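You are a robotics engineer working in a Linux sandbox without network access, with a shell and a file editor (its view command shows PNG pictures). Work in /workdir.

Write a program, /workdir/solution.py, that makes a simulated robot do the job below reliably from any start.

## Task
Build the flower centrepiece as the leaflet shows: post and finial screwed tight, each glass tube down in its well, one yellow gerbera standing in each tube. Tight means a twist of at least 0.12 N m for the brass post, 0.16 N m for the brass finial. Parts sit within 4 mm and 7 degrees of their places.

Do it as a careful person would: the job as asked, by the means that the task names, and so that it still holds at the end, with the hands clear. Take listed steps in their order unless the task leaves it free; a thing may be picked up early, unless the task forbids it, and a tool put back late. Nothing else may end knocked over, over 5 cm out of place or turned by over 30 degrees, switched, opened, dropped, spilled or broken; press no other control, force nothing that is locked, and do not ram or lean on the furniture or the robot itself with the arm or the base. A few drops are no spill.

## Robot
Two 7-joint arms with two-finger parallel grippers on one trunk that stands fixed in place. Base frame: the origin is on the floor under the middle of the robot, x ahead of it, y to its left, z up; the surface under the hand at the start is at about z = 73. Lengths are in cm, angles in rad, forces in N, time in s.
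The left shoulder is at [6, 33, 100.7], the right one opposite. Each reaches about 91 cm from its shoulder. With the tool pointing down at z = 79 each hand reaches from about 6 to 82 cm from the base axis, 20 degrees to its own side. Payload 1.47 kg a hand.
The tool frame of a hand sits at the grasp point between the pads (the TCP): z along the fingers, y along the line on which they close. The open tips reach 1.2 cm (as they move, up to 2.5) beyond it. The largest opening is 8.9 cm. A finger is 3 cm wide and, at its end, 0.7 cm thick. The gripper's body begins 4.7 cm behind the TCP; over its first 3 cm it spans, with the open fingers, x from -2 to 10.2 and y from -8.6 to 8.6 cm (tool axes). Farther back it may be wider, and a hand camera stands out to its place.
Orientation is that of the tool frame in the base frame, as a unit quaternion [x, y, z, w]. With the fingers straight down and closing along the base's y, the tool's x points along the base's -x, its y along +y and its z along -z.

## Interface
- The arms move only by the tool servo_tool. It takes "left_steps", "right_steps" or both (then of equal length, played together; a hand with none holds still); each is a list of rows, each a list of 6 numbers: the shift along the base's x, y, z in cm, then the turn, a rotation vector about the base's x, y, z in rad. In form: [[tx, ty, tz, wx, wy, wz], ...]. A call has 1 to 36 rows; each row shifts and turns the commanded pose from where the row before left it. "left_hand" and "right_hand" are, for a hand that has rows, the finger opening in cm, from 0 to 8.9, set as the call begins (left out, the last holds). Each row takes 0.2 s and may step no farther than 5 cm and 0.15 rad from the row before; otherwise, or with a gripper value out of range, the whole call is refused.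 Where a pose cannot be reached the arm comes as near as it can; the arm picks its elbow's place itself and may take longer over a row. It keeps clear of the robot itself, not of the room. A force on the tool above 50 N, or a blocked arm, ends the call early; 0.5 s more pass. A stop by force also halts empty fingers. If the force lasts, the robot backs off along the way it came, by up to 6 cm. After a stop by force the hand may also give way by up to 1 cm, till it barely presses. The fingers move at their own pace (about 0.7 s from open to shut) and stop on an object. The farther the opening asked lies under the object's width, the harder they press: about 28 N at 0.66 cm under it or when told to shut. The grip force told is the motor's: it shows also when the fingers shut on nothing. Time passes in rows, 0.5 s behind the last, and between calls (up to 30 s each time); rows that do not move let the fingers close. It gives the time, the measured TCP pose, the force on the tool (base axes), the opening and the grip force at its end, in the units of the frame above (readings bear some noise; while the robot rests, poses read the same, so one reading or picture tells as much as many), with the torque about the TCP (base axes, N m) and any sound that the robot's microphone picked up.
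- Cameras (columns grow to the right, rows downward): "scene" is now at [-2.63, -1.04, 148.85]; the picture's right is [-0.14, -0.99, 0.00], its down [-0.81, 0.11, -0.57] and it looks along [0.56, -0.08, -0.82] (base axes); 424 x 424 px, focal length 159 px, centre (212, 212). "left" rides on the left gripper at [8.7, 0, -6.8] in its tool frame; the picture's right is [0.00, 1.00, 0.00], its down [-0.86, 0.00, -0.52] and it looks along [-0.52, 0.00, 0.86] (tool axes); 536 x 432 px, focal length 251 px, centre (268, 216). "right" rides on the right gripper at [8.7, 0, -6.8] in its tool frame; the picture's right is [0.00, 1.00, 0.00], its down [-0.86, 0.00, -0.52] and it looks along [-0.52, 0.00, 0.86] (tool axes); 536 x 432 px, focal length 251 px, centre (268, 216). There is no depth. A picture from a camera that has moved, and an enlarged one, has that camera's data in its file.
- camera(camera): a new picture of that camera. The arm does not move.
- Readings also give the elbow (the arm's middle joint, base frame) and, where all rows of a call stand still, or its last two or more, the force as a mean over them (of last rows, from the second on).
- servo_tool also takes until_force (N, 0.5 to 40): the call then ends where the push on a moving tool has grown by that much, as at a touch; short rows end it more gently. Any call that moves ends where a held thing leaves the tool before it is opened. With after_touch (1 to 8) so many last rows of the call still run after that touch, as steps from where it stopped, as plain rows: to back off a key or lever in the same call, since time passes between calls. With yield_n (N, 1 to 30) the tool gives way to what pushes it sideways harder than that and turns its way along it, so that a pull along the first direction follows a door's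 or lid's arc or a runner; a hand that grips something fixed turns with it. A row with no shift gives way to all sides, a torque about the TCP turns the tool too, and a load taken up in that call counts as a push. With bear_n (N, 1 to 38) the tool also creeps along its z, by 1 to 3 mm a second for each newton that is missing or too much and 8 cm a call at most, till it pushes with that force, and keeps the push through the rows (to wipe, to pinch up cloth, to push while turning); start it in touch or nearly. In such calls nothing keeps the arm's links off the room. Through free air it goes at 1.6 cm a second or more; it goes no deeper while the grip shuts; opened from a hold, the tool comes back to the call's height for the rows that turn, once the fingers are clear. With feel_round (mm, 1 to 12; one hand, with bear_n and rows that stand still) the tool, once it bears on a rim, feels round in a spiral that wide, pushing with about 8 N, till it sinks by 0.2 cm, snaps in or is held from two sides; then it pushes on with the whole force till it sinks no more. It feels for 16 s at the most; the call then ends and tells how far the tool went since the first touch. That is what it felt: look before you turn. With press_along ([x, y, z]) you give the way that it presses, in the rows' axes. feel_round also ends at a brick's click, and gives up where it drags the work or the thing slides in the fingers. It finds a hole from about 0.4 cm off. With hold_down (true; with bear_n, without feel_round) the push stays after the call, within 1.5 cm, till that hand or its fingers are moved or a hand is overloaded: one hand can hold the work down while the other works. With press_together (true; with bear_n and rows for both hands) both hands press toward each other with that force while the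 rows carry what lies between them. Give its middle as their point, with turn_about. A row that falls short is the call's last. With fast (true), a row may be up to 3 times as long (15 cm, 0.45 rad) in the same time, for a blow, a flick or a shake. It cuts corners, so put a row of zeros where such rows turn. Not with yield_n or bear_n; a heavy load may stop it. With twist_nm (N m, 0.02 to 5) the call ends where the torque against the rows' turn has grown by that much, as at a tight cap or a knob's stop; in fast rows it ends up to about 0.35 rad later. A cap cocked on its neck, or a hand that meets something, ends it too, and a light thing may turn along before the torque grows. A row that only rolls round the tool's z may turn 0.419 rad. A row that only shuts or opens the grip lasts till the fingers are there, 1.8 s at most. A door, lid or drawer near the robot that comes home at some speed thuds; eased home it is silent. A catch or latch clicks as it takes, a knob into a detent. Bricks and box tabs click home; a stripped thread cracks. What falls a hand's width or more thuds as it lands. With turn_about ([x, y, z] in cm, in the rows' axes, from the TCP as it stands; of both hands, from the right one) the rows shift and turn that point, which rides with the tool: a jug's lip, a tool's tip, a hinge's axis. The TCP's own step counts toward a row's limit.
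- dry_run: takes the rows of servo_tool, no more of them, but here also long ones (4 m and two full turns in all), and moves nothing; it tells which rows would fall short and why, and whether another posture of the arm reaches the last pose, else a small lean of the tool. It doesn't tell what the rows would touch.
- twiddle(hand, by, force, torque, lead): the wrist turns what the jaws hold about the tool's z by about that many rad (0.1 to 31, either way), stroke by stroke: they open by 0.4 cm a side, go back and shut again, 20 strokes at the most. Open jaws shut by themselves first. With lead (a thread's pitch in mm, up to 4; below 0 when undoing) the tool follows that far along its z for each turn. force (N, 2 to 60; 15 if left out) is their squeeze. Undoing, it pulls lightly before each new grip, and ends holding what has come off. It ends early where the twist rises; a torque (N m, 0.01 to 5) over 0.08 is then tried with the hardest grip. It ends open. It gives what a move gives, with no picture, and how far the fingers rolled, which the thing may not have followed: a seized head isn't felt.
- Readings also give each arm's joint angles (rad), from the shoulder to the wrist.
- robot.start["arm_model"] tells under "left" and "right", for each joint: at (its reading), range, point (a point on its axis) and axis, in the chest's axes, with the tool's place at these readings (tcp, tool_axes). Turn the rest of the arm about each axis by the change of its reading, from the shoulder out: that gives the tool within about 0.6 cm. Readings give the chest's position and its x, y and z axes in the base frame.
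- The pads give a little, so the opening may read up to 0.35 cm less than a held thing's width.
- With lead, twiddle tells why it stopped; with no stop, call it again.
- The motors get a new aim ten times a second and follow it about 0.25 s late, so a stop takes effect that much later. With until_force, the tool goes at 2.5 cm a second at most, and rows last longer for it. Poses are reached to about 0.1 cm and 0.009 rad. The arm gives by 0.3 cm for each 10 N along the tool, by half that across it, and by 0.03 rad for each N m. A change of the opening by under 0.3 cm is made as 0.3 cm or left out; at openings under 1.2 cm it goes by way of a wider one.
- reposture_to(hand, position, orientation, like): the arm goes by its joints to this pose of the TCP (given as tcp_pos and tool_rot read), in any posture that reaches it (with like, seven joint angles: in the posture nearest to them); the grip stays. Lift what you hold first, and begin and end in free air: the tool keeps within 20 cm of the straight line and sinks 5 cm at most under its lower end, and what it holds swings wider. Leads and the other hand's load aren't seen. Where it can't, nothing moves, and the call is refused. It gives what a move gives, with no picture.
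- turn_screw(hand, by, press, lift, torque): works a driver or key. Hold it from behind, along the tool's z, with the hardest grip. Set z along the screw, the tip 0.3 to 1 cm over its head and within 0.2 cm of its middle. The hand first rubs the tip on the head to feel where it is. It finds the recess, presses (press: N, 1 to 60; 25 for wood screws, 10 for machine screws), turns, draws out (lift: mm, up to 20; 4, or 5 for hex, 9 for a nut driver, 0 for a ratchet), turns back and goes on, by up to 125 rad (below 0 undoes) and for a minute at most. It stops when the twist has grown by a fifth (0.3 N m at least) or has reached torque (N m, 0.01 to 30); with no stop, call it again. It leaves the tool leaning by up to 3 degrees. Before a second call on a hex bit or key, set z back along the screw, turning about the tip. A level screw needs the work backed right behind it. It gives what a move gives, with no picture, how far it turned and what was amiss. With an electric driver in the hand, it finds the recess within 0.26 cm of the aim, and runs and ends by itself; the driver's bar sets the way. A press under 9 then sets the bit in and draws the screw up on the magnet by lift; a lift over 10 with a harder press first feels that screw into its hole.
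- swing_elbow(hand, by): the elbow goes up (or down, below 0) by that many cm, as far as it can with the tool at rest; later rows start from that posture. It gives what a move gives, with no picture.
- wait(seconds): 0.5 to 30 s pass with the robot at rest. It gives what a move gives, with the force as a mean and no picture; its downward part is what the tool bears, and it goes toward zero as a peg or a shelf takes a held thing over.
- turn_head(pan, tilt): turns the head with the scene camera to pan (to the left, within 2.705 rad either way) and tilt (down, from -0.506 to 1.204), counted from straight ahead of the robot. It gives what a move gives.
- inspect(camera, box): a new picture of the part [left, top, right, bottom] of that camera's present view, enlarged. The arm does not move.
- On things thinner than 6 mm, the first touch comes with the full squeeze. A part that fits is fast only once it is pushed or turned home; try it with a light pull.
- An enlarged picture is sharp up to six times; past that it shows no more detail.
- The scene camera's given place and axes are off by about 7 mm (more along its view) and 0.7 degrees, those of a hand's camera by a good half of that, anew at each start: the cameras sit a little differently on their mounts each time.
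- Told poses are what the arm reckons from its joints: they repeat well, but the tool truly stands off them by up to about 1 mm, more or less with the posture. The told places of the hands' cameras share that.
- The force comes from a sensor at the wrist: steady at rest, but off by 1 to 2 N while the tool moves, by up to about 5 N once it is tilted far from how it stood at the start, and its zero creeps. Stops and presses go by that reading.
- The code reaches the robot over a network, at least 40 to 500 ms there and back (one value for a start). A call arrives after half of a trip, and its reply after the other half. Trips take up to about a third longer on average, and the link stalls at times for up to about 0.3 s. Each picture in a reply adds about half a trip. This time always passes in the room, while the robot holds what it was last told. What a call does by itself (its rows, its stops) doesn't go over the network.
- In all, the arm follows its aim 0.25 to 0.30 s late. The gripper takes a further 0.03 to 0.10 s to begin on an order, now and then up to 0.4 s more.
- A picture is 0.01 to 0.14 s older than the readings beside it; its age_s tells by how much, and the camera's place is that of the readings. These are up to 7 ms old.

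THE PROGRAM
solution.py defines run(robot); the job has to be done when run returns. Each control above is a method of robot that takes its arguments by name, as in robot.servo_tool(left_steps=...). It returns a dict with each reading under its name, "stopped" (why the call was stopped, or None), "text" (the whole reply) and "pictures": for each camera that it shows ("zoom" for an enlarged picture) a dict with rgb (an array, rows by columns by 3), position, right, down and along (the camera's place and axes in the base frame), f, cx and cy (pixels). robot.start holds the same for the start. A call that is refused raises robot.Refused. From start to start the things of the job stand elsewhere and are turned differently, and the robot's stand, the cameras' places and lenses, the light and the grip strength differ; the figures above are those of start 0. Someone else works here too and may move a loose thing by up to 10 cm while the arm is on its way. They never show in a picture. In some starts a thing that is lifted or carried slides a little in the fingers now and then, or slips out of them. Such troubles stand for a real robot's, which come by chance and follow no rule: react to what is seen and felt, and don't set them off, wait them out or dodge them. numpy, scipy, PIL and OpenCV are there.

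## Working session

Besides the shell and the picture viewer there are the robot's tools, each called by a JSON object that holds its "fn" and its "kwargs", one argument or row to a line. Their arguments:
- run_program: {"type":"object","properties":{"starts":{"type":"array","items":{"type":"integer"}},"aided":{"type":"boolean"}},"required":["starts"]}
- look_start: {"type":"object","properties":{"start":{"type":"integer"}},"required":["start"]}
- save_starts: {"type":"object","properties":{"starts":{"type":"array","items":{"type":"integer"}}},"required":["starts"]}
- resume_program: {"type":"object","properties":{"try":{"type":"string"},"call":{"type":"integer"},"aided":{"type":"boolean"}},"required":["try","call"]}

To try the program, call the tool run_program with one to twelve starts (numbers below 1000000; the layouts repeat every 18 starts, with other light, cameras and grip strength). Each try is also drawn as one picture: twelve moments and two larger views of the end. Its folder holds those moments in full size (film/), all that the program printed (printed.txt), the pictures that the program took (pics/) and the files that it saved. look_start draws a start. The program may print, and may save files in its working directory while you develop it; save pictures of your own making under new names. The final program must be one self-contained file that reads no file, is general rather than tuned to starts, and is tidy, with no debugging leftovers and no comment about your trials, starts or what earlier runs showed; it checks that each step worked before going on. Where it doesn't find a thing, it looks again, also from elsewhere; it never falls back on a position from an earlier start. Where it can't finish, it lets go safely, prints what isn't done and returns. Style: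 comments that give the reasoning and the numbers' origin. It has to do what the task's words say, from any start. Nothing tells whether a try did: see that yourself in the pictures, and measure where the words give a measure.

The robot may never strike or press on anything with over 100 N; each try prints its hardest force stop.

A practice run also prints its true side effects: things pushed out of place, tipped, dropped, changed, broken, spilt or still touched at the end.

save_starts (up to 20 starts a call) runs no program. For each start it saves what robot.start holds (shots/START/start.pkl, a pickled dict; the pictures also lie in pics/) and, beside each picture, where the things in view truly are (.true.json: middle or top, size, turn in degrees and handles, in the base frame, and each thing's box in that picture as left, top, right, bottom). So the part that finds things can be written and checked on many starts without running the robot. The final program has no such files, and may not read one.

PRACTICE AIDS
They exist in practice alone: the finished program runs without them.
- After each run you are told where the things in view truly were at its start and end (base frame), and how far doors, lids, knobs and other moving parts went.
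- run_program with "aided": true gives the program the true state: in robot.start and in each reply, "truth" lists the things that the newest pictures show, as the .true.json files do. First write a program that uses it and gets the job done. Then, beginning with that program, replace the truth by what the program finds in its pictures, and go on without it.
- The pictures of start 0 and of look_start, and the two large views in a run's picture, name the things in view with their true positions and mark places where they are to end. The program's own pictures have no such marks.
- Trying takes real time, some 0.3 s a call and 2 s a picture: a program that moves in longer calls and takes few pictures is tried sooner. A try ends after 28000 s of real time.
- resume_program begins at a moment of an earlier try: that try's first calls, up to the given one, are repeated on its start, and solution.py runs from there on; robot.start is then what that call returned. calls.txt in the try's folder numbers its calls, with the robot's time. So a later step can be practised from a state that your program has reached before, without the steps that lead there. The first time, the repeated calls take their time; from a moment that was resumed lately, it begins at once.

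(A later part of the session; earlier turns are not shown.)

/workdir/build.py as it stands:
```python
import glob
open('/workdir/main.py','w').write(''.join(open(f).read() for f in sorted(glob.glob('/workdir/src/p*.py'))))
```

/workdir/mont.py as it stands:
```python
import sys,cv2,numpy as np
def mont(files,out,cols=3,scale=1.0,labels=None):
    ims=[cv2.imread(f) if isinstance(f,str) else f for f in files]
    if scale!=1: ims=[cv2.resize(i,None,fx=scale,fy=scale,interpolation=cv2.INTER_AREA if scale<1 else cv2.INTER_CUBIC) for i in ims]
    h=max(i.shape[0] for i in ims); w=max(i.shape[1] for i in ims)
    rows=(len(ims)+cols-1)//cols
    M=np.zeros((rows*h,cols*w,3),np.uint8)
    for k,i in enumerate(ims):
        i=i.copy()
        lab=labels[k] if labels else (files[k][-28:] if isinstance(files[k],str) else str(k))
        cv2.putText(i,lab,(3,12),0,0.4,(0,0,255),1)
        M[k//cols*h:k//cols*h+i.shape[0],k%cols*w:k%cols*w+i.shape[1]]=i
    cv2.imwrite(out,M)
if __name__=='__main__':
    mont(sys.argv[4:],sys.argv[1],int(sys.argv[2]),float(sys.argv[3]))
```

```bash
cd /workdir; cat src/p6*.py
```

```text
# --- Planning grips and ways --------------------------------------------------

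# A grip: the point at a height on the thing's axis lies at a depth past the TCP, and by the offset toward the
# camera.  The turn is the hand's yaw, counted from the axis if the thing lies.  The fingers come down at the opening.
Grip = collections.namedtuple("Grip", "height depth turn lean roll opening offset", defaults=[0.0])

MARGIN = 0.35  # the least room that the hand keeps; close looks place things to about 0.1 cm
AMPLE = 1.5  # more room than this is no gain
BACK_OFF = 6.5  # takes the finger tips out from under a flower's head


def opening_for(part):
    return 2 * part.radius + 2.0


def grip_pose(thing, grip):
    if thing.upright:
        axes = tilting(thing.axis) @ tool_axes(grip.turn, grip.lean)
    elif thing.on_its_head:
        axes = tool_axes(grip.turn, grip.lean)
    else:
        roll = Rotation.from_rotvec(np.radians(grip.roll) * thing.axis).as_matrix()
        axes = roll @ tool_axes(grip.turn + bearing(thing.axis), grip.lean)
    return pose_of(thing.at(grip.height) - axes @ [grip.offset, 0.0, grip.depth], axes)


def hand_room(pose, gap, obstacles):
    """How far the hand stays from the obstacles, and all but its finger tips from the table."""
    local = (obstacles - pose[:3]) @ tool_axes(*pose[3:])
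    boxes = hand_boxes(gap)
    low, high = boxes[:, 0::2], boxes[:, 1::2]
    local = local[((local > low.min(0) - AMPLE) & (local < high.max(0) + AMPLE)).all(1)][:, None]
    room = np.linalg.norm(np.maximum(np.maximum(low - local, local - high), 0), axis=-1).min(initial=AMPLE)
    above = hand_corners(pose, gap)[:, 2] - TABLE
    return min(room, above[32:].min()) if above.min() > 0.05 else 0.0


def hand_clears(path, gap, obstacles, margin=MARGIN):
    return all(hand_room(pose, gap, obstacles) > margin for pose in path)


class Load:
    """A thing as it sits in the fingers, which centre it between them."""

    def __init__(self, thing, pose, grip):
        axes = tool_axes(*pose[3:])
        self.thing, self.taken_at, self.grip = thing, pose, grip
        self.base = (thing.base - pose[:3]) @ axes * [1, 0, 1]
        self.axis = unit(thing.axis @ axes * [1, 0, 1])
        self.points = (thing.surface() - pose[:3]) @ axes
        if isinstance(thing, Holder):
            self.spoke = (thing.rings(0.0)[0] - thing.base) @ axes

    def surface(self, pose):
        return pose[:3] + self.points @ tool_axes(*pose[3:]).T

    def at(self, pose):
        """The thing where it is with the hand at this pose."""
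        axes = tool_axes(*pose[3:])
        if isinstance(self.thing, Holder):
            axis = axes @ self.axis
            return Holder(pose[:3] + axes @ self.base, bearing(axes @ self.spoke @ tilting(axis)), axis)
        return type(self.thing)(pose[:3] + axes @ self.base, axes @ self.axis)

    def standing(self, base, yaw):
        """The pose of the hand at which the thing stands upright on this point."""
        lean = np.degrees(np.arctan2(self.axis[0], -self.axis[2]))
        return pose_at(base - tool_axes(yaw, lean) @ self.base, wrap(yaw), lean)

    def lying(self, laid):
        """The pose of the hand, its closing line level, at which the thing lies like this one."""
        side = np.sign(self.axis[0])  # whether its top end points toward the camera
        yaw = bearing(side * laid.axis)
        lean = np.degrees(np.arctan(self.axis[2] / self.axis[0]) + side * np.arcsin(laid.axis[2]))
        return pose_at(laid.base - tool_axes(yaw, lean) @ self.base, yaw, lean)


class Scene:
    """What stands where, and how a hand gets about in it."""

    def __init__(self):
        self.foot = None
        self.loose = []  # the parts that lie about
        self.stacked = 0  # how many of post, holder and finial are on the foot
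        self.fast = 0  # how many of them are screwed or clamped tight
        self.tubes = set()  # the wells that hold one
        self.flowers = {}  # the planted ones, by their wells
        self.clutter = np.zeros((0, 3))  # points on everything else
        self.bare = np.zeros((0, 3))  # points on the bare table

    def of_kind(self, kind):
        return [thing for thing in self.loose if isinstance(thing, kind)]

    def built(self):
        """The centrepiece as far as it is built."""
        foot = self.foot
        if foot is None:
            return []
        stack = [Post(at_height(foot.base, FOOT_TOP)), self.stacked > 1 and foot.holder(),
                 Finial(at_height(foot.base, HUB_TOP))]
        return ([foot] + stack[:self.stacked] + [foot.tube(index) for index in self.tubes] + [*self.flowers.values()])

    def obstacles(self, without=()):
        things = [thing for thing in self.loose + self.built() if thing not in without]
        return np.concatenate([self.clutter] + [thing.surface() for thing in things])

    def ceiling(self):
        """The height above which neither a part nor the centrepiece is in the way."""
        return 2.0 + (WELL_BOTTOM + TUBE_FLOOR + FLOWER_LENGTH if self.flowers else HUB_TOP + FINIAL_HEIGHT)

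    def way(self, arm, goal, gap, obstacles, load=None, start=None):
        """A way to a pose: straight up, across above everything, and straight down.

        start is a pose with its joints, if not the present ones.  Returns the
        three waypoints and the joints at the last, or None if there is no way.
        """
        start, joints = start or (arm.pose, arm.joints)
        tree = KDTree(obstacles) if len(obstacles) else None
        turn = wrap(goal[3] - start[3])
        for turn in (turn, turn - np.copysign(360.0, turn)):  # the short way round may run the wrist to its stop
            goal = np.r_[goal[:3], start[3] + turn, goal[4:]]
            sweep = [start] + between(start, goal, np.inf, 30.0)
            hang = max(pose[2] - hand_corners(pose, gap)[:, 2].min() for pose in sweep)
            if load:
                hang = max([hang] + [pose[2] - load.surface(pose)[:, 2].min() for pose in sweep])
            for level in self.ceiling() + hang + np.array([0.0, 12.0]):
                up, over = (shifted(pose, max(level - pose[2], 0.0) * UP) for pose in (start, goal))
                rising = between(start, up, 2.5)
                # A level hand may run the wrist to its stop.  The last 10 cm can be left to the way across.
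                reached = len(list(arm.chain.reach(joints, rising)))
                if reached < len(rising):
                    rising = rising[:max(reached - 1, len(rising) - 4, 1)]
                up = rising[-1]
                across, down = between(up, over, 2.5, 4.0), between(over, goal, 2.0)
                track = arm.chain.follow(joints, rising + across + down)
                if track is None:
                    break
                if not hand_clears(down, gap, obstacles):
                    return None
                links = np.concatenate([arm.chain.links(joints) for joints in track[::2] + track[-1:]])
                if links[:, 2].min() < TABLE + LINK_R + 1.0 or (tree and tree.query(links)[0].min() < LINK_R + 1.0):
                    break
                brushes = load and tree and any(tree.query(load.surface(pose))[0].min() < 1.0 for pose in across)
                if not brushes and hand_clears(across, gap, obstacles, 1.0):
                    return [up, over, goal], track[-1]
        return None

    def ways(self, arm, goals, gap, obstacles, load=None, start=None, tries=20):
        """The ways to those of the (cost, pose, label) goals that have one, roomiest and cheapest first."""
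        rooms = [hand_room(pose, gap, obstacles) for _, pose, _ in goals]
        ranked = sorted((cost - rooms[index] + 3.0 * sum(alike(pose, other) for other in arm.shunned), index)
                        for index, (cost, pose, _) in enumerate(goals) if rooms[index] > MARGIN)
        for _, index in ranked[:tries]:
            _, pose, label = goals[index]
            way, joints = self.way(arm, pose, gap, obstacles, load, start) or (None, None)
            planting = way and load and isinstance(load.thing, Flower) and load.at(pose).lean < 25.0
            if way and (not planting or self.can_part(arm, way[-1], joints, obstacles)):
                yield way, joints, label

    def can_part(self, arm, pose, joints, obstacles):
        """Whether the hand gets away from a flower that it plants at this pose: the head bars the way it came by."""
        back = shifted(pose, -BACK_OFF * fingers(pose))
        track = arm.chain.follow(joints, between(pose, back, 2.5))
        return track and self.way_up(arm, opening_for(Flower), obstacles, None, (back, track[-1]))

    def way_up(self, arm, gap, obstacles, load=None, start=None):
        """The waypoints to a place high up, or none."""
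        goals = arm.places_above(start[0] if start else arm.pose)
        return next(self.ways(arm, goals, gap, obstacles, load, start), [[]])[0]

    def choose_grip(self, arm, thing, grips, places, obstacles):
        """The best of the (cost, grip) pairs with which the thing can be taken and brought to one of its places."""
        opening = opening_for(thing)
        goals = [(cost, grip_pose(thing, grip), grip) for cost, grip in grips]
        for way, joints, grip in self.ways(arm, goals, opening, obstacles, tries=60):
            load = Load(thing, way[-1], grip)
            if next(self.ways(arm, places(load), opening, obstacles, load, (way[-1], joints)), None):
                return grip
        return None

    def way_out(self, arm, obstacles):
        """The poses by which a load that fell under the centrepiece's overhang gets out before it rises, if any."""
        tree, points = KDTree(np.concatenate([part.surface() for part in self.built()])), arm.load.surface(arm.pose)

        def brushes(rise, aside):
            path = np.r_[np.linspace(0.5 * UP, rise * UP, 10), np.linspace(rise * UP, rise * UP + aside, 25),
                         aside + np.arange(rise, 20.0, 0.5)[:, None] * UP]
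            return (tree.query(points + path[:, None], distance_upper_bound=0.5)[0] < 0.5).sum()

        if not brushes(1.0, 0.0 * UP):
            return []
        ways = [(rise, far * heading(way)) for far in (2.0, 4.0, 8.0, 12.0) for way in np.arange(0.0, 360.0, 30.0)
                for rise in (0.5, 2.0, 5.0)] + [(5.0, 0.0 * UP)]
        for rise, aside in sorted(ways, key=lambda way: brushes(*way) + np.linalg.norm(way[1]) - way[0]):
            up, out = shifted(arm.pose, rise * UP), shifted(arm.pose, rise * UP + aside)
            path = between(arm.pose, up, 1.0) + between(up, out, 1.0) + between(out, shifted(out, 15.0 * UP), 2.5)
            if arm.chain.follow(arm.joints, path) and hand_clears(path, arm.gap, obstacles):
                return [up, out]
        return []

    def spots(self, arms, without, least):
        """(Cost, point) pairs of bare places with at least this much room: open and handy ones are cheap."""
        room = KDTree(self.obstacles([without])[:, :2]).query(self.bare[:, :2])[0]
        cost = np.where(room > least, 0.15 * np.maximum(10.0 - room, 0), np.inf)
        for arm in arms:  # a hand works best 35 to 55 cm from its shoulder
            reach = np.linalg.norm(self.bare[:, :2] - arm.shoulder[:2], axis=1)
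            cost += 0.06 * np.maximum(np.abs(reach - 45.0) - 10.0, 0)
        cost += 0.005 * np.linalg.norm(self.bare - without.middle, axis=1)
        # What is dropped near the table's front edge rolls off it.
        cost += 0.12 * np.maximum(self.bare[:, 0].min(initial=np.inf) + 8.0 - self.bare[:, 0], 0)
        spots = []
        while np.isfinite(cost.min(initial=np.inf)) and len(spots) < 12:
            spots.append((cost.min(), self.bare[cost.argmin()]))
            cost[np.linalg.norm(self.bare - spots[-1][1], axis=1) < 4.0] = np.inf
        return spots


def low_grip(thing, height, turn, lean, offset=0.0, clear=0.25):
    """A grip on a fallen thing, as deep as leaves the tips' lower edge just clear of what it lies on."""
    cos, sin = np.cos(np.radians(lean)), np.sin(np.radians(lean))
    room = thing.at(height)[2] - thing.lowest() - clear - 1.6 * abs(sin) - offset * sin
    return Grip(height, 2.45 - room / cos, turn, lean, 0.0, opening_for(thing), offset)


def fallen_finial_grips(finial, to_stand):
    """Grips on its band with a corner of the pads, from which the hand can turn it upright, or else level."""
    rise = (90.0 if to_stand else 0.0) - np.degrees(np.arcsin(finial.axis[2]))
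    on_its_head, grips = finial.on_its_head, []
    for turn in np.arange(0.0, 360.0, 30.0) if on_its_head else (0.0, 180.0):
        for lean in np.arange(-35.0, 66.0, 5.0):
            # Near the table the camera bounds the lean one way, and the wrist the other.
            ends = [lean + rise, lean - rise] if on_its_head else [lean + rise * np.cos(np.radians(turn))]
            offset = -0.55 if lean > 0 else 0.7 if on_its_head else 0.15
            grips += [(max(abs(lean - 10), abs(end - 10)) / 40, low_grip(finial, FINIAL_BAND, turn, lean, offset))
                      for end in ends if -38.0 < end < 63.0]
        if on_its_head and not to_stand:  # this one needs the least room, but can only bring it elsewhere as it is
            grips += [(3.0 + offset, low_grip(finial, FINIAL_BAND, turn, -5.0, offset)) for offset in (0.0, 1.0)]
    return grips


def stem_grips(flower, to_stand):
    """Grips on a flower's stem: for planting it, or else any that gets hold of it.  Tilts are toward its head."""
    rise, grips = np.degrees(np.arcsin(flower.axis[2])), []
    if to_stand:
        # The stem is best held above the part that goes into the tube.  The more the hand leans over the
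        # head, the lower it must hold the stem to clear the petals, and the farther the flower has to slide.
        holds = [(0.0, 11.9, 18.0), (0.1, 12.1, 9.0), (0.2, 12.3, 0.0), (1.5, 11.2, 18.0), (1.5, 11.0, 27.0)]
        rolls = (0.0, -12.0, 12.0, -22.0, 22.0)
    else:
        holds = [(abs(height - 11.0) / 8 + abs(tilt) / 60, height, tilt) for height in (11.0, 8.5, 6.0, 4.0, 2.5)
                 for tilt in (-65.0, -50.0, -35.0, -20.0, 0.0, 15.0, 30.0) if height + tilt / 15 < 12.5]
        rolls = (0.0, -22.0, 22.0, -45.0, 45.0, -90.0, 90.0)
    for (cost, height, tilt), turn, roll in itertools.product(holds, (0.0, 180.0), rolls):
        lean = tilt - rise if turn else rise - tilt
        grip = Grip(height, 1.6, turn, lean, roll, opening_for(flower))
        if not to_stand and flower.at(height)[2] < TABLE + 2.0 and abs(lean) < 70.0:
            # Close to the table, only the lower corner of the pads gets round the stem.
            grip = low_grip(flower, height, turn, lean, -np.clip(lean / 20, -1.0, 1.0))._replace(roll=roll)
        lean, roll = grip_pose(flower, grip)[4:]
        # Turned about, the hand plants with its camera and its wrist underneath, which need the height of a good tilt.
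        if -45.0 < lean < 85.0 and abs(roll) < 46.0 and not (to_stand and turn and tilt < 18.0):
            grips.append((cost + abs(roll) / 30 + turn / 400, grip))
    return grips


def grips_for(thing, to_stand=False):
    """The (cost, grip) pairs that suit a thing as it stands or lies."""
    opening = opening_for(thing)
    if isinstance(thing, Flower):
        return stem_grips(thing, to_stand)
    if thing.upright:
        # The finger tips end a little above what lies round the part once it is in its place.
        tips = {"post": 3.0, "holder": RING_HEIGHT + 0.2, "finial": 1.1, "tube": TUBE_LENGTH - 2.4}[thing.name]
        leans = (0.0, 6.0) if isinstance(thing, Holder) else (0.0, 10.0, 20.0, 30.0)
        grips = [Grip(tips + 1.6 * np.sin(np.radians(lean)), 2.45, turn, lean, 0.0, opening)
                 for turn in np.arange(-165.0, 166.0, 15.0) for lean in leans]
        if isinstance(thing, Finial):  # where it has rolled against something, only the pads' edge gets at it
            grips += [grip._replace(offset=1.0) for grip in grips if not grip.lean]
        return [(abs(grip.turn) / 400 + grip.lean / 25 + 3.0 * grip.offset, grip) for grip in grips]
    if isinstance(thing, Finial):
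        return fallen_finial_grips(thing, to_stand)
    if to_stand:
        # The hand leans over the top end, so that it leans as far the other way once the thing stands.
        heights = (3.0, 2.2) if isinstance(thing, Post) else (6.5, 5.0)
        holds = ((0.0, 180.0, 45.0), (0.1, 180.0, 55.0), (0.2, 180.0, 35.0), (0.5, 180.0, 65.0),
                 (0.5, 0.0, -35.0), (0.6, 0.0, -25.0), (0.8, 0.0, -15.0))
        choices = [(cost + index / 5, height, turn, lean)
                   for index, height in enumerate(heights) for cost, turn, lean in holds]
    else:
        middle = POST_BODY / 2 if isinstance(thing, Post) else thing.length / 2
        choices = [(abs(lean) / 60 + abs(shift) / 5, middle + shift + np.cos(np.radians(turn)) * lean / 30, turn, lean)
                   for turn in (0.0, 180.0) for lean in (0.0, 15.0, -15.0, 30.0, 45.0) for shift in (0.0, -1.2, 1.2)]
    return [(cost + extra, low_grip(thing, *choice, clear=clear))
            for cost, *choice in choices for extra, clear in ((0.0, 0.25), (2.0, 0.55))]
```

```bash
cd /workdir; cat src/p7*.py
```

```text
# --- Handling -----------------------------------------------------------------

# Points round the head's mast, well out from it: the servo stops an elbow 10 cm from its middle.
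MAST = np.concatenate([circle(np.array([-10.0, 0.0, z]), 8.0, count=16) for z in np.arange(TABLE, 150.0, 3.0)])
HOME_JOINTS = [0.0, -0.5, 0.0, 1.9, 0.0, 1.2, 0.0]  # elbow up, every joint far from its stops
SURVEY_X = (36.0, 53.0, 70.0)
SURVEY_Y = {"right": (-52.0, -33.0, -14.0), "left": (43.0, 24.0, 5.0)}
SURVEY_HEIGHT = 39.0  # keeps the finger tips above the leaflet


class Worker:
    """The two arms in the scene: getting about, looking, taking and setting down."""

    def __init__(self, robot):
        self.robot, self.scene = robot, Scene()
        self.left, self.right = Arm(robot, "left"), Arm(robot, "right")
        self.table = None  # its tones, known once the cameras are calibrated
        self.surveys = 0

    def home(self, arm):
        """Bring a hand high over its end of the table, with the arm in its best posture."""
        goal = arm.unwrapped(arm.home)
        if apart(arm.pose, goal) < 0.5 and arm.pose[2] > goal[2] - 0.5:
            return
        # A move by the joints sags and swings wide, so it may only begin high up.
        highs = arm.places_above(arm.pose)
        for pose in self.scene.way_up(arm, arm.gap, self.obstacles(arm), arm.load):
            if not alike(pose, arm.pose, 0.05) and arm.move(pose):
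                break
        for _, pose, _ in highs:  # where no way was foreseen, or it was cut short, feel for one
            if arm.tcp[2] < goal[2] - 4.0:
                note("feel home", pose.round(0))
                arm.rebase()
                arm.move(pose, until_force=8.0)
        arm.rebase()
        if arm.tcp[2] < goal[2] - 4.0:
            raise Setback(f"the {arm.side} hand does not get clear")
        try:
            arm.reposture(goal, HOME_JOINTS)
        except self.robot.Refused:  # by its joints the hand would stray too far: bring it there straight first
            arm.move(arm.unwrapped(goal))
            arm.rebase()
            with contextlib.suppress(self.robot.Refused):
                arm.reposture(goal, HOME_JOINTS)

    def obstacles(self, arm, without=()):
        other = self.left if arm is self.right else self.right
        return np.concatenate([self.scene.obstacles(without), other.surface(), MAST])

    def travel(self, arm, goals, opening=None, without=(), legs=3):
        """Go to the best of the (cost, pose, label) goals, or with two legs to above it; returns its pose and label."""
        gap = arm.load.grip.opening if arm.load else opening or arm.gap
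        for _ in range(2):
            for way, _, label in self.scene.ways(arm, goals, gap, self.obstacles(arm, without), arm.load):
                arm.goal = way[-1]
                for leg, pose in enumerate(way[:legs]):
                    if not alike(pose, arm.pose, 0.05):
                        arm.go(pose, step=3.0 if arm.load else 4.0, opening=opening if leg else None)
                return way[-1], label
            self.home(arm)  # its posture may be what stands in the way
        raise NoWay(f"the {arm.side} hand finds no clear way")

    def look(self, arm, target, radius, leans=(CAMERA_TILT,), yaws=None):
        """An enlarged picture of a point, by default from above, and by a clear line of sight if there is one."""
        if yaws is None:
            yaws, leans = bearing(target - arm.shoulder) + np.array([0.0, -35.0, 35.0, -70.0, 70.0]), (*leans, 42.0)
        others, goals = self.scene.obstacles(), []
        tree = KDTree(others[np.linalg.norm(others - target, axis=1) > 4.0])
        for (rank, lean), yaw, back in itertools.product(enumerate(leans), yaws, (0.0, 6.0)):
            distance = max(22.0, 2.9 * radius) + back
            ray = target - np.arange(4.0, distance)[:, None] * (tool_axes(yaw, lean) @ CAMERA_AXES[2])
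            cost = rank + abs(wrap(yaw - yaws[0], 180.0)) / 90 + back / 5 + 0.9 * (tree.query(ray)[0].min() < 1.3)
            goals.append((cost, viewpoint(target, distance, yaw, lean), None))
        self.travel(arm, goals, OPEN)
        return arm.photo(target, radius)

    def watch(self):
        """Put the right camera where it sees the left hand's work from the side."""
        target = at_height(self.scene.foot.base, TUBE_TOP + 8.0)
        goals = [(abs(yaw + 125) / 40 + abs(lean + 20) / 30, viewpoint(target, 34.0, yaw, lean), None)
                 for yaw in (-125.0, -110.0, -140.0, -95.0) for lean in (-20.0, -10.0, 0.0)]
        if not any(alike(pose, self.right.pose) for _, pose, _ in goals):
            self.home(self.left)
            self.travel(self.right, goals, OPEN)

    def overview(self, arm):
        """Pictures of this hand's half of the table.  Each new survey takes them from other places."""
        shift = [0.0, -5.0, 4.0][self.surveys % 3]
        views = []
        for column, y in enumerate(SURVEY_Y[arm.side]):
            for x in SURVEY_X[::(-1) ** column]:
                pose = viewpoint(np.array([x - abs(shift) / 2, y + shift, TABLE]), SURVEY_HEIGHT, 0.0)
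                if arm.chain.follow(arm.joints, between(arm.pose, pose, 3.0)):
                    arm.go(pose, opening=OPEN)
                    views.append(arm.photo())
        self.home(arm)
        return views

    def calibrate(self, arm, views, viewpoints, foot_known):
        """Find how the camera sits on its mount: it must show the same foot from every side."""
        foot = self.scene.foot
        top = at_height(foot.base, FOOT_TOP)
        views = [view for view in views if view.arm is arm and view.steepness(*top) > 0.8 and view.shows(top)]
        for distance, yaw, lean in viewpoints:
            with contextlib.suppress(Setback):  # not every place is within reach
                self.travel(arm, [(0.0, viewpoint(top, distance, yaw, lean), None)], OPEN)
                views.append(arm.photo(top, FOOT_R + 1.5))
        self.home(arm)
        # The mount is off by about 0.4 cm and 0.4 degrees.
        spread = np.r_[np.array(foot.freedom()) * (0.02 if foot_known else 1.0), [0.6] * 3, [0.012] * 3]
        values, shares = fit(views, lambda trial: foot.varied(trial).shape(), np.zeros(len(spread)), spread,
                             (1.6, 0.8, 0.4, 0.2, 0.15), calibrate=True)
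        note("calibrate", arm.side, len(views), values.round(3), shares.mean(1).round(2))
        if len(views) < 2 or shares.mean(1).min() < 0.3:
            arm.mount = np.zeros(6)
            raise Setback(f"the {arm.side} camera's pictures of the foot do not agree")
        self.scene.foot = foot.varied(values)
        marble = median_at(map(View.smooth, views), views, circle(top, 3.2)) - QUIET
        arm.white = (arm.white * marble / marble.mean()).astype(np.float32)

    def set_up(self, views):
        """Find the foot in the first pictures, calibrate both cameras on it, and learn the table's colour."""
        scene = self.scene
        # Till they are calibrated, the two cameras may disagree by over a centimetre.
        scene.foot = (find_foot([view for view in views if view.arm is self.right])
                      or find_foot([view for view in views if view.arm is self.left]))
        if scene.foot is None:
            raise Setback("the foot is not to be seen")
        viewpoints = ((40, 0, 31), (26, 0, 31), (27, 80, 0), (27, -80, 0), (27, 0, 0))  # distance, yaw, lean
        self.calibrate(self.right, views, viewpoints, foot_known=False)
        yaw = bearing(scene.foot.base - self.left.shoulder)
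        viewpoints = ((38, yaw, 40), (27, yaw, 40), (28, yaw + 30, 55), (26, yaw - 40, 45), (27, yaw, 15))
        self.calibrate(self.left, views, viewpoints, foot_known=True)
        views = best_views(views, scene.foot.base)
        self.table = median_at(map(View.tones, views), views, circle(scene.foot.base, FOOT_R + 2.5))

    def survey(self):
        """Look over the whole table and note where everything is."""
        scene = self.scene
        views = self.overview(self.right) + self.overview(self.left)
        self.surveys += 1
        if self.table is None:
            self.set_up(views)
        else:
            self.follow_foot(views)
        volume = Volume(views, self.table)
        flowers = find_flowers(views, volume, scene.foot)
        scene.loose = flowers + self.see_stack(views, find_brass(views, volume, flowers, scene.foot))
        if scene.fast == 3:
            self.see_wells(views)
        self.see_loose_tubes(views, volume)
        self.map_clutter(volume)
        note("survey", [(thing.name, thing.middle.round(1), thing.upright) for thing in scene.loose])

    def see_stack(self, views, brass):
        """Find how many of post, holder and finial are on the foot; returns those of the others that are seen."""
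        scene = self.scene
        holder = find_holder(views, scene.foot) if scene.fast < 3 else None
        if holder and apart(holder.base, scene.foot.base) < 0.5 and abs(holder.base[2] - POST_TOP) < 0.4:
            scene.stacked, scene.foot.twist = max(scene.stacked, 2), wrap(holder.angle - scene.foot.angle, 72.0)
            holder = None
        parts = [brass.get("post"), holder, brass.get("finial")]
        # A part that lies about has come off the stack.  One that slipped over its stud may have dropped onto it.
        scene.stacked = next((index for index in range(scene.fast, scene.stacked) if parts[index]), scene.stacked)
        if scene.stacked in (0, 2) and is_there(scene.foot.seated(Finial if scene.stacked else Post), views):
            scene.stacked += 1
        if scene.stacked < 2:
            scene.foot.twist = None
        return [part for part in parts[scene.stacked:] if part]

    def see_loose_tubes(self, views, volume):
        """Take close looks at the likeliest tubes, standing ones first, till none is missing."""
        missing = 5 - len(self.scene.tubes)
        standing = [tube for tube, _ in find_standing_tubes(views) if self.is_free(tube)]
        self.map_clutter(volume, standing[:missing])

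        def candidates():
            yield from standing[:missing + 2]
            yield from [tube for tube, _ in find_lying_tubes(views, self.table) if self.is_free(tube)][:missing + 2]

        likely = candidates()
        while len(self.scene.of_kind(Tube)) < missing and (tube := next(likely, None)):
            self.confirm(tube)

    def follow_foot(self, views):
        """Find the foot again in a survey's pictures, keeping the wells' numbers."""
        foot = self.scene.foot
        found = find_foot(views) if self.scene.stacked < 2 else find_foot(views, POST_TOP + RING_HEIGHT, RING_OUT)
        if found:  # flowers may hide too much of it
            foot = Foot(found.base, foot.angle + wrap(found.angle - foot.angle, 72.0), foot.twist)
        self.scene.foot = refine(foot, best_views(views, foot.base))[0]

    def see_wells(self, views):
        """Find which tubes hold a flower, and whether a well that was thought empty holds a tube."""
        scene = self.scene
        filled = [well for well in scene.tubes if has_flower(scene.foot.tube(well), views)]
        scene.flowers = {well: scene.foot.flower(well) for well in filled}
        for well in set(range(5)) - scene.tubes:
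            # Only from the side does a tube's rim stand clear of the holder's ring.
            scene.tubes.add(well)
            self.see_tube(well, self.look(self.right, *scene.foot.tube(well).sight(), leans=(0.0, 60.0)))

    def see_tube(self, well, view):
        """Check that a tube is down in this well.  One that stands too high counts as loose, to be put in anew."""
        place = self.scene.foot.tube(well)
        tube, shares = refine(place, [view])
        note("tube in well", well, (tube.at(TUBE_LENGTH) - place.at(TUBE_LENGTH)).round(2), shares.round(2))
        seen = shares.mean() > 0.55  # a tube matches by 0.7 and more, an empty ring by less than 0.5
        if not seen or tube.base[2] > WELL_BOTTOM + 0.45:
            self.scene.tubes.remove(well)
            if seen:
                self.scene.loose.append(tube)

    def is_free(self, tube):
        """Whether no known thing takes up the place of this supposed tube."""
        points = np.concatenate([thing.surface() for thing in self.scene.loose + self.scene.built()])
        inside = np.linspace(tube.at(1.0), tube.at(TUBE_LENGTH - 1.0), 9)
        if tube.upright:  # from above, the holder's rings and the wells look much like a tube's rim
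            rings = [ring for holder in self.scene.of_kind(Holder) for ring in holder.rings(0.0)]
            return (apart(tube.base, self.scene.foot.base) > FOOT_R
                    and KDTree(points[:, :2]).query(tube.base[:2])[0] > 1.0
                    and all(apart(tube.base, ring) > RING_OUT for ring in rings))
        return KDTree(points).query(inside)[0].min() > 0.9

    def confirm(self, tube):
        """Take a supposed tube into the scene if close looks bear it out."""
        arm = self.left if tube.middle[1] > 15.0 else self.right
        try:
            view = self.look(arm, *tube.sight())
        except Setback:
            return
        # The survey tells little of where along its axis a lying tube is.
        slides = (0.0,) if tube.upright else (0.0, -1.0, 1.0, -2.0, 2.0)
        tube, share = best_fit([Tube(tube.at(slide), tube.axis) for slide in slides], [view])
        note("confirm", tube.base.round(2), tube.upright, round(share, 2))
        if tube.upright:
            if share > 0.65:  # a tube's rim matches by 0.8 and more, a socket of the stand by 0.5 at most
                self.scene.loose.append(tube)
        elif share > 0.4:  # a lying tube's sides match by 0.55 and more, the table's edge by 0.5 at most
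            ends = [tube, tube.end_for_end()]
            glooms = [self.see_end(arm, one) for one in ends]
            note("ends", tube.middle.round(1), tube.axis.round(2), glooms)
            if np.ptp(glooms) > 0.1 and (max(glooms) > 0.3 or share > 0.65):
                self.scene.loose.append(ends[int(np.argmin(glooms))])

    def see_end(self, arm, tube):
        """The gloom behind a lying tube's top end; midway between open and closed if the camera does not get there."""
        yaws = bearing(tube.axis) + np.array([0.0, -20.0, 20.0])
        for yaws, leans in ((yaws, (-12.0, -2.0)), (yaws + 180.0, (72.0,))):
            with contextlib.suppress(Setback):
                return gloom(tube, self.look(arm, tube.at(TUBE_LENGTH - 1.0), 3.5, leans, yaws))
        return 0.25

    def examine(self, finial):
        """Find from above and from the side which way up the finial is."""
        views = [self.look(self.right, *finial.sight(), leans) for leans in ((CAMERA_TILT,), (0.0, 60.0))]
        found, share = best_fit(finial_attitudes(at_height(finial.middle, finial.lowest())), views)
        note("examine", found.middle.round(2), found.axis.round(2), round(share, 2))
        if share < 0.5:
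            raise Setback("the finial is not where it was")
        self.scene.loose[self.scene.loose.index(finial)] = found

    def map_clutter(self, volume, others=()):
        scene, plan = self.scene, volume.plan
        bare, heights = volume.ground(scene.loose + scene.built() + list(others))
        heights = ndimage.maximum_filter(heights, 2)
        points = np.dstack([plan.x, plan.y, TABLE + heights])[::3, ::3]
        scene.clutter = points[heights[::3, ::3] > 0]
        inner = ndimage.distance_transform_edt(ndimage.binary_closing(bare, iterations=2)) * plan.cell
        scene.bare = points[(inner[::3, ::3] > 3.5) & (heights[::3, ::3] == 0)]

    def see(self, thing, views):
        """Bring the scene up to date with the newest of these pictures of a loose thing."""
        found = refine(thing, views, (0.8, 0.4, 0.2, 0.12), stereo=thing.propped and len(views) > 1)[0]
        shares = refine(found, views[-1:], (0.15,))[1]
        note("see", thing.name, found.base.round(2), found.axis.round(3), getattr(found, "angle", ""), shares.round(2))
        if max(shares[0], shares.mean()) < 0.35:  # the fingers may hide all but a part of its main outline
            views[-1].arm.shunned.append(views[-1].arm.goal)
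            raise Setback(f"the {thing.name} is not where it was")
        self.scene.loose[self.scene.loose.index(thing)] = found
        return found

    def see_foot(self, arm, view=None):
        foot = self.scene.foot
        view = view or arm.photo(at_height(foot.base, FOOT_TOP + 2.0), FOOT_R + 2.5)
        found, shares = refine(foot, [view], (0.8, 0.4, 0.2, 0.12))
        note("foot", found.base.round(2), round(found.angle, 1), found.twist, shares.round(2))
        if np.sort(shares)[-4:].mean() < 0.4:  # the hand's load and the tubes hide many of the edges
            raise Setback("the foot is not where it was")
        self.scene.foot = found
        return view

    def take(self, arm, thing, places, to_stand=False):
        """Take a thing so that it can be brought to one of its places.  Returns False if no grip allows that."""
        scene = self.scene
        if not grips_for(thing, to_stand):
            return False
        target, radius = thing.sight()
        try:
            views = [self.look(arm, target, radius, (CAMERA_TILT,) if thing.upright else (13.0, CAMERA_TILT))]
        except NoWay:
            return False
        thing = self.see(thing, views)
        for _ in range(2):
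            grip = scene.choose_grip(arm, thing, grips_for(thing, to_stand), places, self.obstacles(arm, [thing]))
            if grip:
                break
            self.home(arm)
        else:
            return False
        note("grip", thing.name, np.round(grip, 2))

        # Look once more from just above it: it may have been moved while the hand came.
        pose, _ = self.travel(arm, [(0.0, grip_pose(thing, grip), None)], grip.opening, [thing], legs=2)
        rise = max(4.0, thing.surface()[:, 2].max() + 1.5 - hand_corners(pose, grip.opening)[:, 2].min())
        arm.go(shifted(pose, rise * UP), opening=grip.opening)
        thing = self.see(thing, views + [arm.photo(target, radius)])
        pose = arm.unwrapped(grip_pose(thing, grip))
        arm.go(shifted(pose, (rise - 1.0) * UP))
        arm.go(shifted(pose, 0.8 * UP), until_force=6.0)
        arm.settle()
        arm.go(pose, step=0.4, until_force=6.0)
        gap = arm.grip(0.0)
        note("gripped", gap, arm.tcp - pose[:3], arm.force)
        if not -0.45 < gap - 2 * thing.radius < 0.2:
            arm.grip(grip.opening)
            raise Setback(f"the fingers did not close on the {thing.name}")
        scene.loose.remove(thing)
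        arm.load = Load(thing, arm.measured(), grip)
        for pose in scene.way_out(arm, self.obstacles(arm)):
            note("way out", (pose - arm.pose).round(1))
            arm.go(pose, step=1.0, until_force=8.0)
        return True

    def let_go(self, arm):
        opening, arm.load = arm.load.grip.opening, None
        arm.grip(opening)

    def set_down(self, arm, goals):
        """Lower the load on the table at the best of these goals, till it touches."""
        pose, _ = self.travel(arm, goals, legs=2)
        arm.go(shifted(pose, 3.0 * UP))
        touched = arm.move(shifted(pose, -1.5 * UP), step=0.4, until_force=3.0)
        note("set down", arm.tcp - pose[:3], arm.force)
        arm.check_load()
        if not touched and arm.tcp[2] - pose[2] > 0.3:
            arm.give_up("it fell short")
        thing = arm.load.at(pose)
        self.let_go(arm)
        self.scene.loose.append(thing)
        arm.rise(6.0)

    def standing_places(self, arm, load):
        return [(cost + abs(yaw) / 300, load.standing(spot, yaw), None)
                for cost, spot in self.scene.spots([arm], load.thing, 4.0) for yaw in np.arange(-160.0, 161.0, 20.0)]

    def resting_places(self, arm, load):
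        """Poses that put the load on a bare spot just as it stood or lay when it was taken."""
        middle = at_height(load.thing.middle, load.thing.lowest())
        return [(cost, shifted(load.taken_at, spot - middle), None)
                for cost, spot in self.scene.spots([arm], load.thing, 8.0)]

    def shift(self, arm, thing, places, to_stand=False):
        """Move a thing to another place on the table; returns False if it can't be taken."""
        if not self.take(arm, thing, places, to_stand):
            return False
        self.set_down(arm, places(arm.load))
        return True

    def stand(self, arm, thing):
        """Stand a thing upright on an open spot."""
        return self.shift(arm, thing, lambda load: self.standing_places(arm, load), not thing.upright)

    def lay_open(self, arm, thing, taker, places):
        """Lay a thing where the taker's hand has the room to take it and bring it upright to one of its places."""
        scene = self.scene
        self.home(self.left)
        self.home(self.right)
        obstacles = self.obstacles(taker, [thing])
        near_things, near_bare = KDTree(obstacles), KDTree(scene.bare[:, :2])

        def suits(laid):
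            points = laid.surface()
            if near_things.query(points)[0].min() < 1.5 or near_bare.query(points[:, :2])[0].max() > 3.5:
                return False
            grips = [(cost, grip) for cost, grip in grips_for(laid, True)
                     if hand_room(grip_pose(laid, grip), grip.opening, obstacles) > 2 * MARGIN]
            return grips and scene.choose_grip(taker, laid, grips, places, obstacles)

        spots = scene.spots([arm, taker], thing, 4.0)
        ways = ((cost, spot, bearing(taker.shoulder - spot) + turn)
                for turn in (-70, 70, -35, 35, 0, -110, 110, -150, 150) for cost, spot in spots)
        # A round thing rolls a little when it is let go, so the choice has to hold to either side.
        good = ((cost, thing.lying(spot, way)) for cost, spot, way in ways
                if all(suits(thing.lying(spot, way + off)) for off in (-10.0, 10.0)))
        choices = list(itertools.islice(good, 16))
        note("lay open", arm.side, [(laid.middle.round(0), round(bearing(laid.axis))) for _, laid in choices])

        def laying(load):
            return [(cost, load.lying(laid), None) for cost, laid in choices]

        return bool(choices) and self.shift(arm, thing, laying)

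    def in_order(self, kind):
        """The loose things of a kind, those nearest the foot first: they would be the most in the way later."""
        foot = self.scene.foot
        things = self.scene.of_kind(kind)
        if not things:
            raise Setback(f"no loose {kind.name} is to be seen")
        if kind is Flower:
            # Of a heap the topmost comes first.  Else what counts is the place beyond the head, where the camera goes.
            return sorted(things, key=lambda flower: (sum(flower.lies_under(other) for other in things),
                                                      apart(flower.at(HEAD_AT + 5.0), foot.base)))
        return sorted(things, key=lambda thing: (not thing.upright, apart(thing.base, foot.base)))

    def make_ready(self, arm, index, places):
        """Do one thing that helps to take this loose part: stand it up, lay it open, or move a tube out of the way."""
        loose = self.scene.loose  # a close look replaces the part in this list

        def on_the_spot(load):
            return [(0.0, load.standing(at_height(load.thing.middle, TABLE), yaw), None) for yaw in range(0, 360, 30)]

        if isinstance(loose[index], Flower):
            if any(self.lay_open(helper, loose[index], arm, places) for helper in (self.left, self.right)):
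                return True
        elif not loose[index].upright:
            if (self.stand(arm, loose[index])
                    or any(self.lay_open(helper, loose[index], arm, on_the_spot) for helper in (self.right, self.left))
                    or self.shift(arm, loose[index], lambda load: self.resting_places(arm, load))):
                return True
        middle = loose[index].middle

        def far_off(load):
            return [goal for goal in self.standing_places(arm, load) if apart(goal[1], middle) > 18.0]

        near = [tube for tube in self.scene.of_kind(Tube) if tube.upright and 0.0 < apart(tube.base, middle) < 14.0]
        return any(self.shift(arm, tube, far_off) for tube in sorted(near, key=lambda tube: apart(tube.base, middle)))

    def fetch(self, arm, kind, places):
        """Take a part for one of its places, first making it ready for that if need be."""
        for _ in range(8):
            if kind is Finial:
                self.examine(self.in_order(kind)[0])
            if kind is Flower:
                self.watch()
            order = [self.scene.loose.index(thing) for thing in self.in_order(kind)]
            for index in order:
                thing = self.scene.loose[index]
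                if (thing.upright or kind is Flower) and self.take(arm, thing, places, kind is Flower):
                    return
                if kind is Flower and self.make_ready(arm, index, places):  # each planted one leaves less room
                    break
            else:
                if kind is Flower or not any(self.make_ready(arm, index, places) for index in reversed(order)):
                    break
        raise Setback(f"there is no room to take the {kind.name}")
```

```bash
cd /workdir; grep "leant" runs/028_start12/log.txt runs/053_start71/log.txt | cut -c1-200; grep -B6 -A3 "leant" runs/053_start71/log.txt | cut -c1-220; cat t23.py; cat off.py | head -40; grep -h "plant" runs/054_start79/log.txt | cut -c1-150; grep "PRINT" runs/054_start79/log.txt | cut -c1-150
```

```text
runs/028_start12/log.txt:   #703 servo_tool: the left forearm leant on something, up to 21 N
runs/028_start12/log.txt:   #704 servo_tool: the left forearm leant on something, up to 21 N
runs/053_start71/log.txt:   #592 servo_tool: the left forearm leant on something, up to 14 N
runs/053_start71/log.txt:   #593 servo_tool: the left forearm leant on something, up to 15 N
#565 t982 v79 foot [ 60.04 -14.13  73.  ] 10.0 -0.5876576809692025 [0.58 0.19 0.21 0.62 0.67 0.31 0.5  0.6  0.67 0.73 0.65] TRUE [60.1, -14.1, 74.5] yaw 9.0 tilt 0 z [73.0, 76.1]
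#569 t990 v80 see flower [65.43 19.11 75.86] [ 0.05 -1.    0.  ]  [0.96 0.88] TRUE [65.9, 11.0, 75.9] yaw -72.0 tilt 90 z [73.0, 78.7]
#569 t990 v80 grip flower [12.1   1.6   0.   -8.89  0.    2.6   0.  ] 
#574 t996 v81 see flower [65.49 18.78 75.97] [ 0.05 -1.    0.02]  [0.9  0.81] TRUE [65.9, 11.0, 75.9] yaw -72.0 tilt 90 z [73.0, 78.7]
#581 t1006 v81 gripped 0.59 [ 0.04 -0.01  0.1 ] [ 0.  -0.2  1.1] 
#587 t1015 v82 stem [-0.2   0.39 -0.02] [[0.92 0.83]] est [ 65.94 -13.09 101.  ] TRUE [66.2, -13.3, 100.6] yaw -40.0 tilt 1 z [92.4, 108.9]
   #592 servo_tool: the left forearm leant on something, up to 14 N
#592 t1025 v82 plant [-0.04 -0.22  0.67] [ 64.4 -11.8  87.  -40.   81.    0. ] [ 2.9 -0.3  0.7] est [ 65.94 -13.34  83.24] TRUE [65.9, -13.3, 83.1] yaw -39.0 tilt 0 z [74.9, 91.3]
   #593 servo_tool: the left forearm leant on something, up to 15 N
#601 t1034 v84 lean 4.6 [-0.08 -0.08 26.12] [ 66.48 -12.92  82.52] [1.   0.88 0.96 0.88] TRUE [66.5, -12.8, 82.6] yaw -38.0 tilt 5 z [74.1, 91.1]
#606 t1042 v85 head [1.] (2.7,-5.8 t4) (6.5,1.3 t5)
#606 t1042 v85 STEP flower 3 
from off import *
import main,re
def jobat(run,n):
    S=pickle.loads(pickle.load(open(run+'/snaps.pkl','rb'))[n])
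    class R: pass
    r=R(); r.start=S['start']; job=Job(r); job.__dict__.update(S['job'])
    for a in(job.left,job.right): a.__dict__.update(S['arms'][a.side])
    return job
if __name__=='__main__':
  orig=Scene.way_up
  for run in sorted(glob.glob('runs/042*')+glob.glob('runs/048*')):
    log=open(run+'/log.txt').read(); out=[]
    for n,k in re.findall(r'#(\d+) t\d+ v\d+ STEP flower (\d)',log):
        if k not in "345": continue
        try: job=jobat(run,int(n))
        except Exception as e: continue
        sc,arm=job.scene,job.left
        if not sc.of_kind(Flower): continue
        wells = sorted(sc.tubes - sc.flowers, key=lambda well: -apart(sc.foot.tube(well).base, arm.shoulder))
        th=job.in_order(Flower)[0]; res=[]
        for f in (lambda *a:True,orig):
            Scene.way_up=f
            g=sc.choose_grip(arm,th,grips_for(th,True),lambda load: job.flower_places(load,wells[:1]),job.obstacles(arm,[th]))
            if g is None: res.append('None'); continue
            res.append('%.1f/%d/%d/%d'%(g.height,g.turn,g.lean,g.roll))
        out.append(k+':'+(res[0] if res[0]==res[1] else res[0]+'->'+res[1]))
    print(run[5:],' '.join(out),flush=True)
import pickle,glob,sys,time,os
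os.system('python3 /workdir/build.py')
from main import *
from mont import mont
np.set_printoptions(precision=3,suppress=True,linewidth=220)
class FA:
    def __init__(s,side): s.side=side; s.mount=np.zeros(6); s.white=np.ones(3,np.float32)
def mkview(d,A):
    v=View.__new__(View); v.__dict__.update(d); v.arm=A[d['side']]; return v
def load(n,cal=True):
    f=sorted(glob.glob(f'/workdir/runs/*_start{n}/survey.pkl'))[-1]; D=pickle.load(open(f,'rb'))
    A={s:FA(s) for s in('left','right')}
    if cal and os.path.exists(f'/workdir/cal/{n}.pkl'):
        for s,(m,w) in pickle.load(open(f'/workdir/cal/{n}.pkl','rb')).items(): A[s].mount=m; A[s].white=w
    V=[mkview(d,A) for d in D['views']]
    T={}
    for t in D['truth']:
        k=[k for k in('foot','holder','glass','gerbera','post','finial','stand','rest') if k in t['name']]
        if k and not any(np.linalg.norm(np.array(t['centre'])-u['centre'])<.5 for u in T.get(k[0],[])): T.setdefault(k[0],[]).append(t)
    return V,T,A
def starts(): return sorted({int(f.split('_start')[1].split('/')[0]) for f in glob.glob('/workdir/runs/*/survey.pkl')})
def top(img):
    img=np.nan_to_num(np.asarray(img,float))[::-1,::-1]
    if img.ndim==2: img=np.repeat(img[...,None],3,2)
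    return np.clip(img,0,255).astype('u1')[:,:,::-1].copy()
def overlay(v,bodies,s=1):
    im=cv2.resize(v.rgb[:,:,::-1].copy(),None,fx=s,fy=s,interpolation=cv2.INTER_CUBIC)
    sm=v.rgb.astype('f')
    for b,c in bodies:
        t=Trace(v,sm,b,c,.2)
        for u,w in t.outline(b):
            u,w=int(round((u+.5)*s-.5)),int(round((w+.5)*s-.5))
            if 0<=u<im.shape[1] and 0<=w<im.shape[0]: im[w,u]=(0,0,255)
    return im
def runviews(run):
    d=sorted(glob.glob(f'/workdir/runs/{run}' if run[-1]=='/' else f'/workdir/runs/{run}*/'))[-1]; D=pickle.load(open(d+'views.pkl','rb'))
    A={s:FA(s) for s in('left','right')}
    for s,(m,w) in D['cal'].items(): A[s].mount=m; A[s].white=w
    V=[]
    files=[f for f in sorted(glob.glob(d+'pics/*.png'),key=lambda f:int(os.path.basename(f).split('_')[0])) if not os.path.basename(f).startswith('000')]
#1136 t2184 v203 plant [0.04 0.02 0.18] [ 57.6 -33.5  87.  -20.   71.1   0. ] [ 0.5  0.4 -0.3] est [ 59.13 -34.02  82.72] TRUE [59.1, -34.0, 82.7] yaw
#1173 t2250 v210 plant [-0.14 -0.27  2.17] [ 61.8 -26.4  86.7 -65.   89.2   0. ] [ 1.1  0.9 -0.2] est [ 62.41 -28.23  84.76] TRUE [62.4, -28.3, 84.7] 
#1187 t2272 v212 plant [-0.01  0.02  0.13] [ 61.9 -26.5  86.7 -65.   73.6   0. ] [ 1.2  0.6 -0.5] est [ 62.5  -27.88  82.68] TRUE [62.4, -27.9, 82.6] 
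#1305 t2475 v240 plant [ 0.04 -0.01  0.12] [ 51.  -31.5  86.8 -45.   71.8   0. ] [ 0.6  0.1 -0.2] est [ 52.11 -32.63  82.68] TRUE [52.1, -32.7, 82.6] 
#1346 t2548 v247 plant [0.01 0.11 0.06] [ 56.1 -21.3  86.8 -40.   72.3   0. ] [ 0.6  0.3 -0.2] est [ 57.74 -22.6   82.61] TRUE [57.7, -22.7, 82.6] yaw
#1470 t2759 v275 plant [ 0.05 -0.04  0.09] [ 50.  -24.5  86.7 -40.   82.    0. ] [0.5 0.7 0.4] est [ 51.34 -25.64  82.64] TRUE [51.3, -25.7, 82.6] yaw
#184 t319 v40 PRINT Setback: the foot is not where it was. 
#433 t792 v77 PRINT Setback: the finial slipped out of the fingers. 
#599 t1119 v112 PRINT Setback: the finial is not where it was. 
#704 t1312 v139 PRINT Setback: the finial slipped out of the fingers. 
#1214 t2315 v218 PRINT Setback: the left hand did not get to its goal (stopped in row 1 (left hand): the force on the tool changed by as much as was a
#1380 t2605 v253 PRINT Setback: the flower slipped out of the fingers. 
#1492 t2795 v279 PRINT The centrepiece is built. 
```

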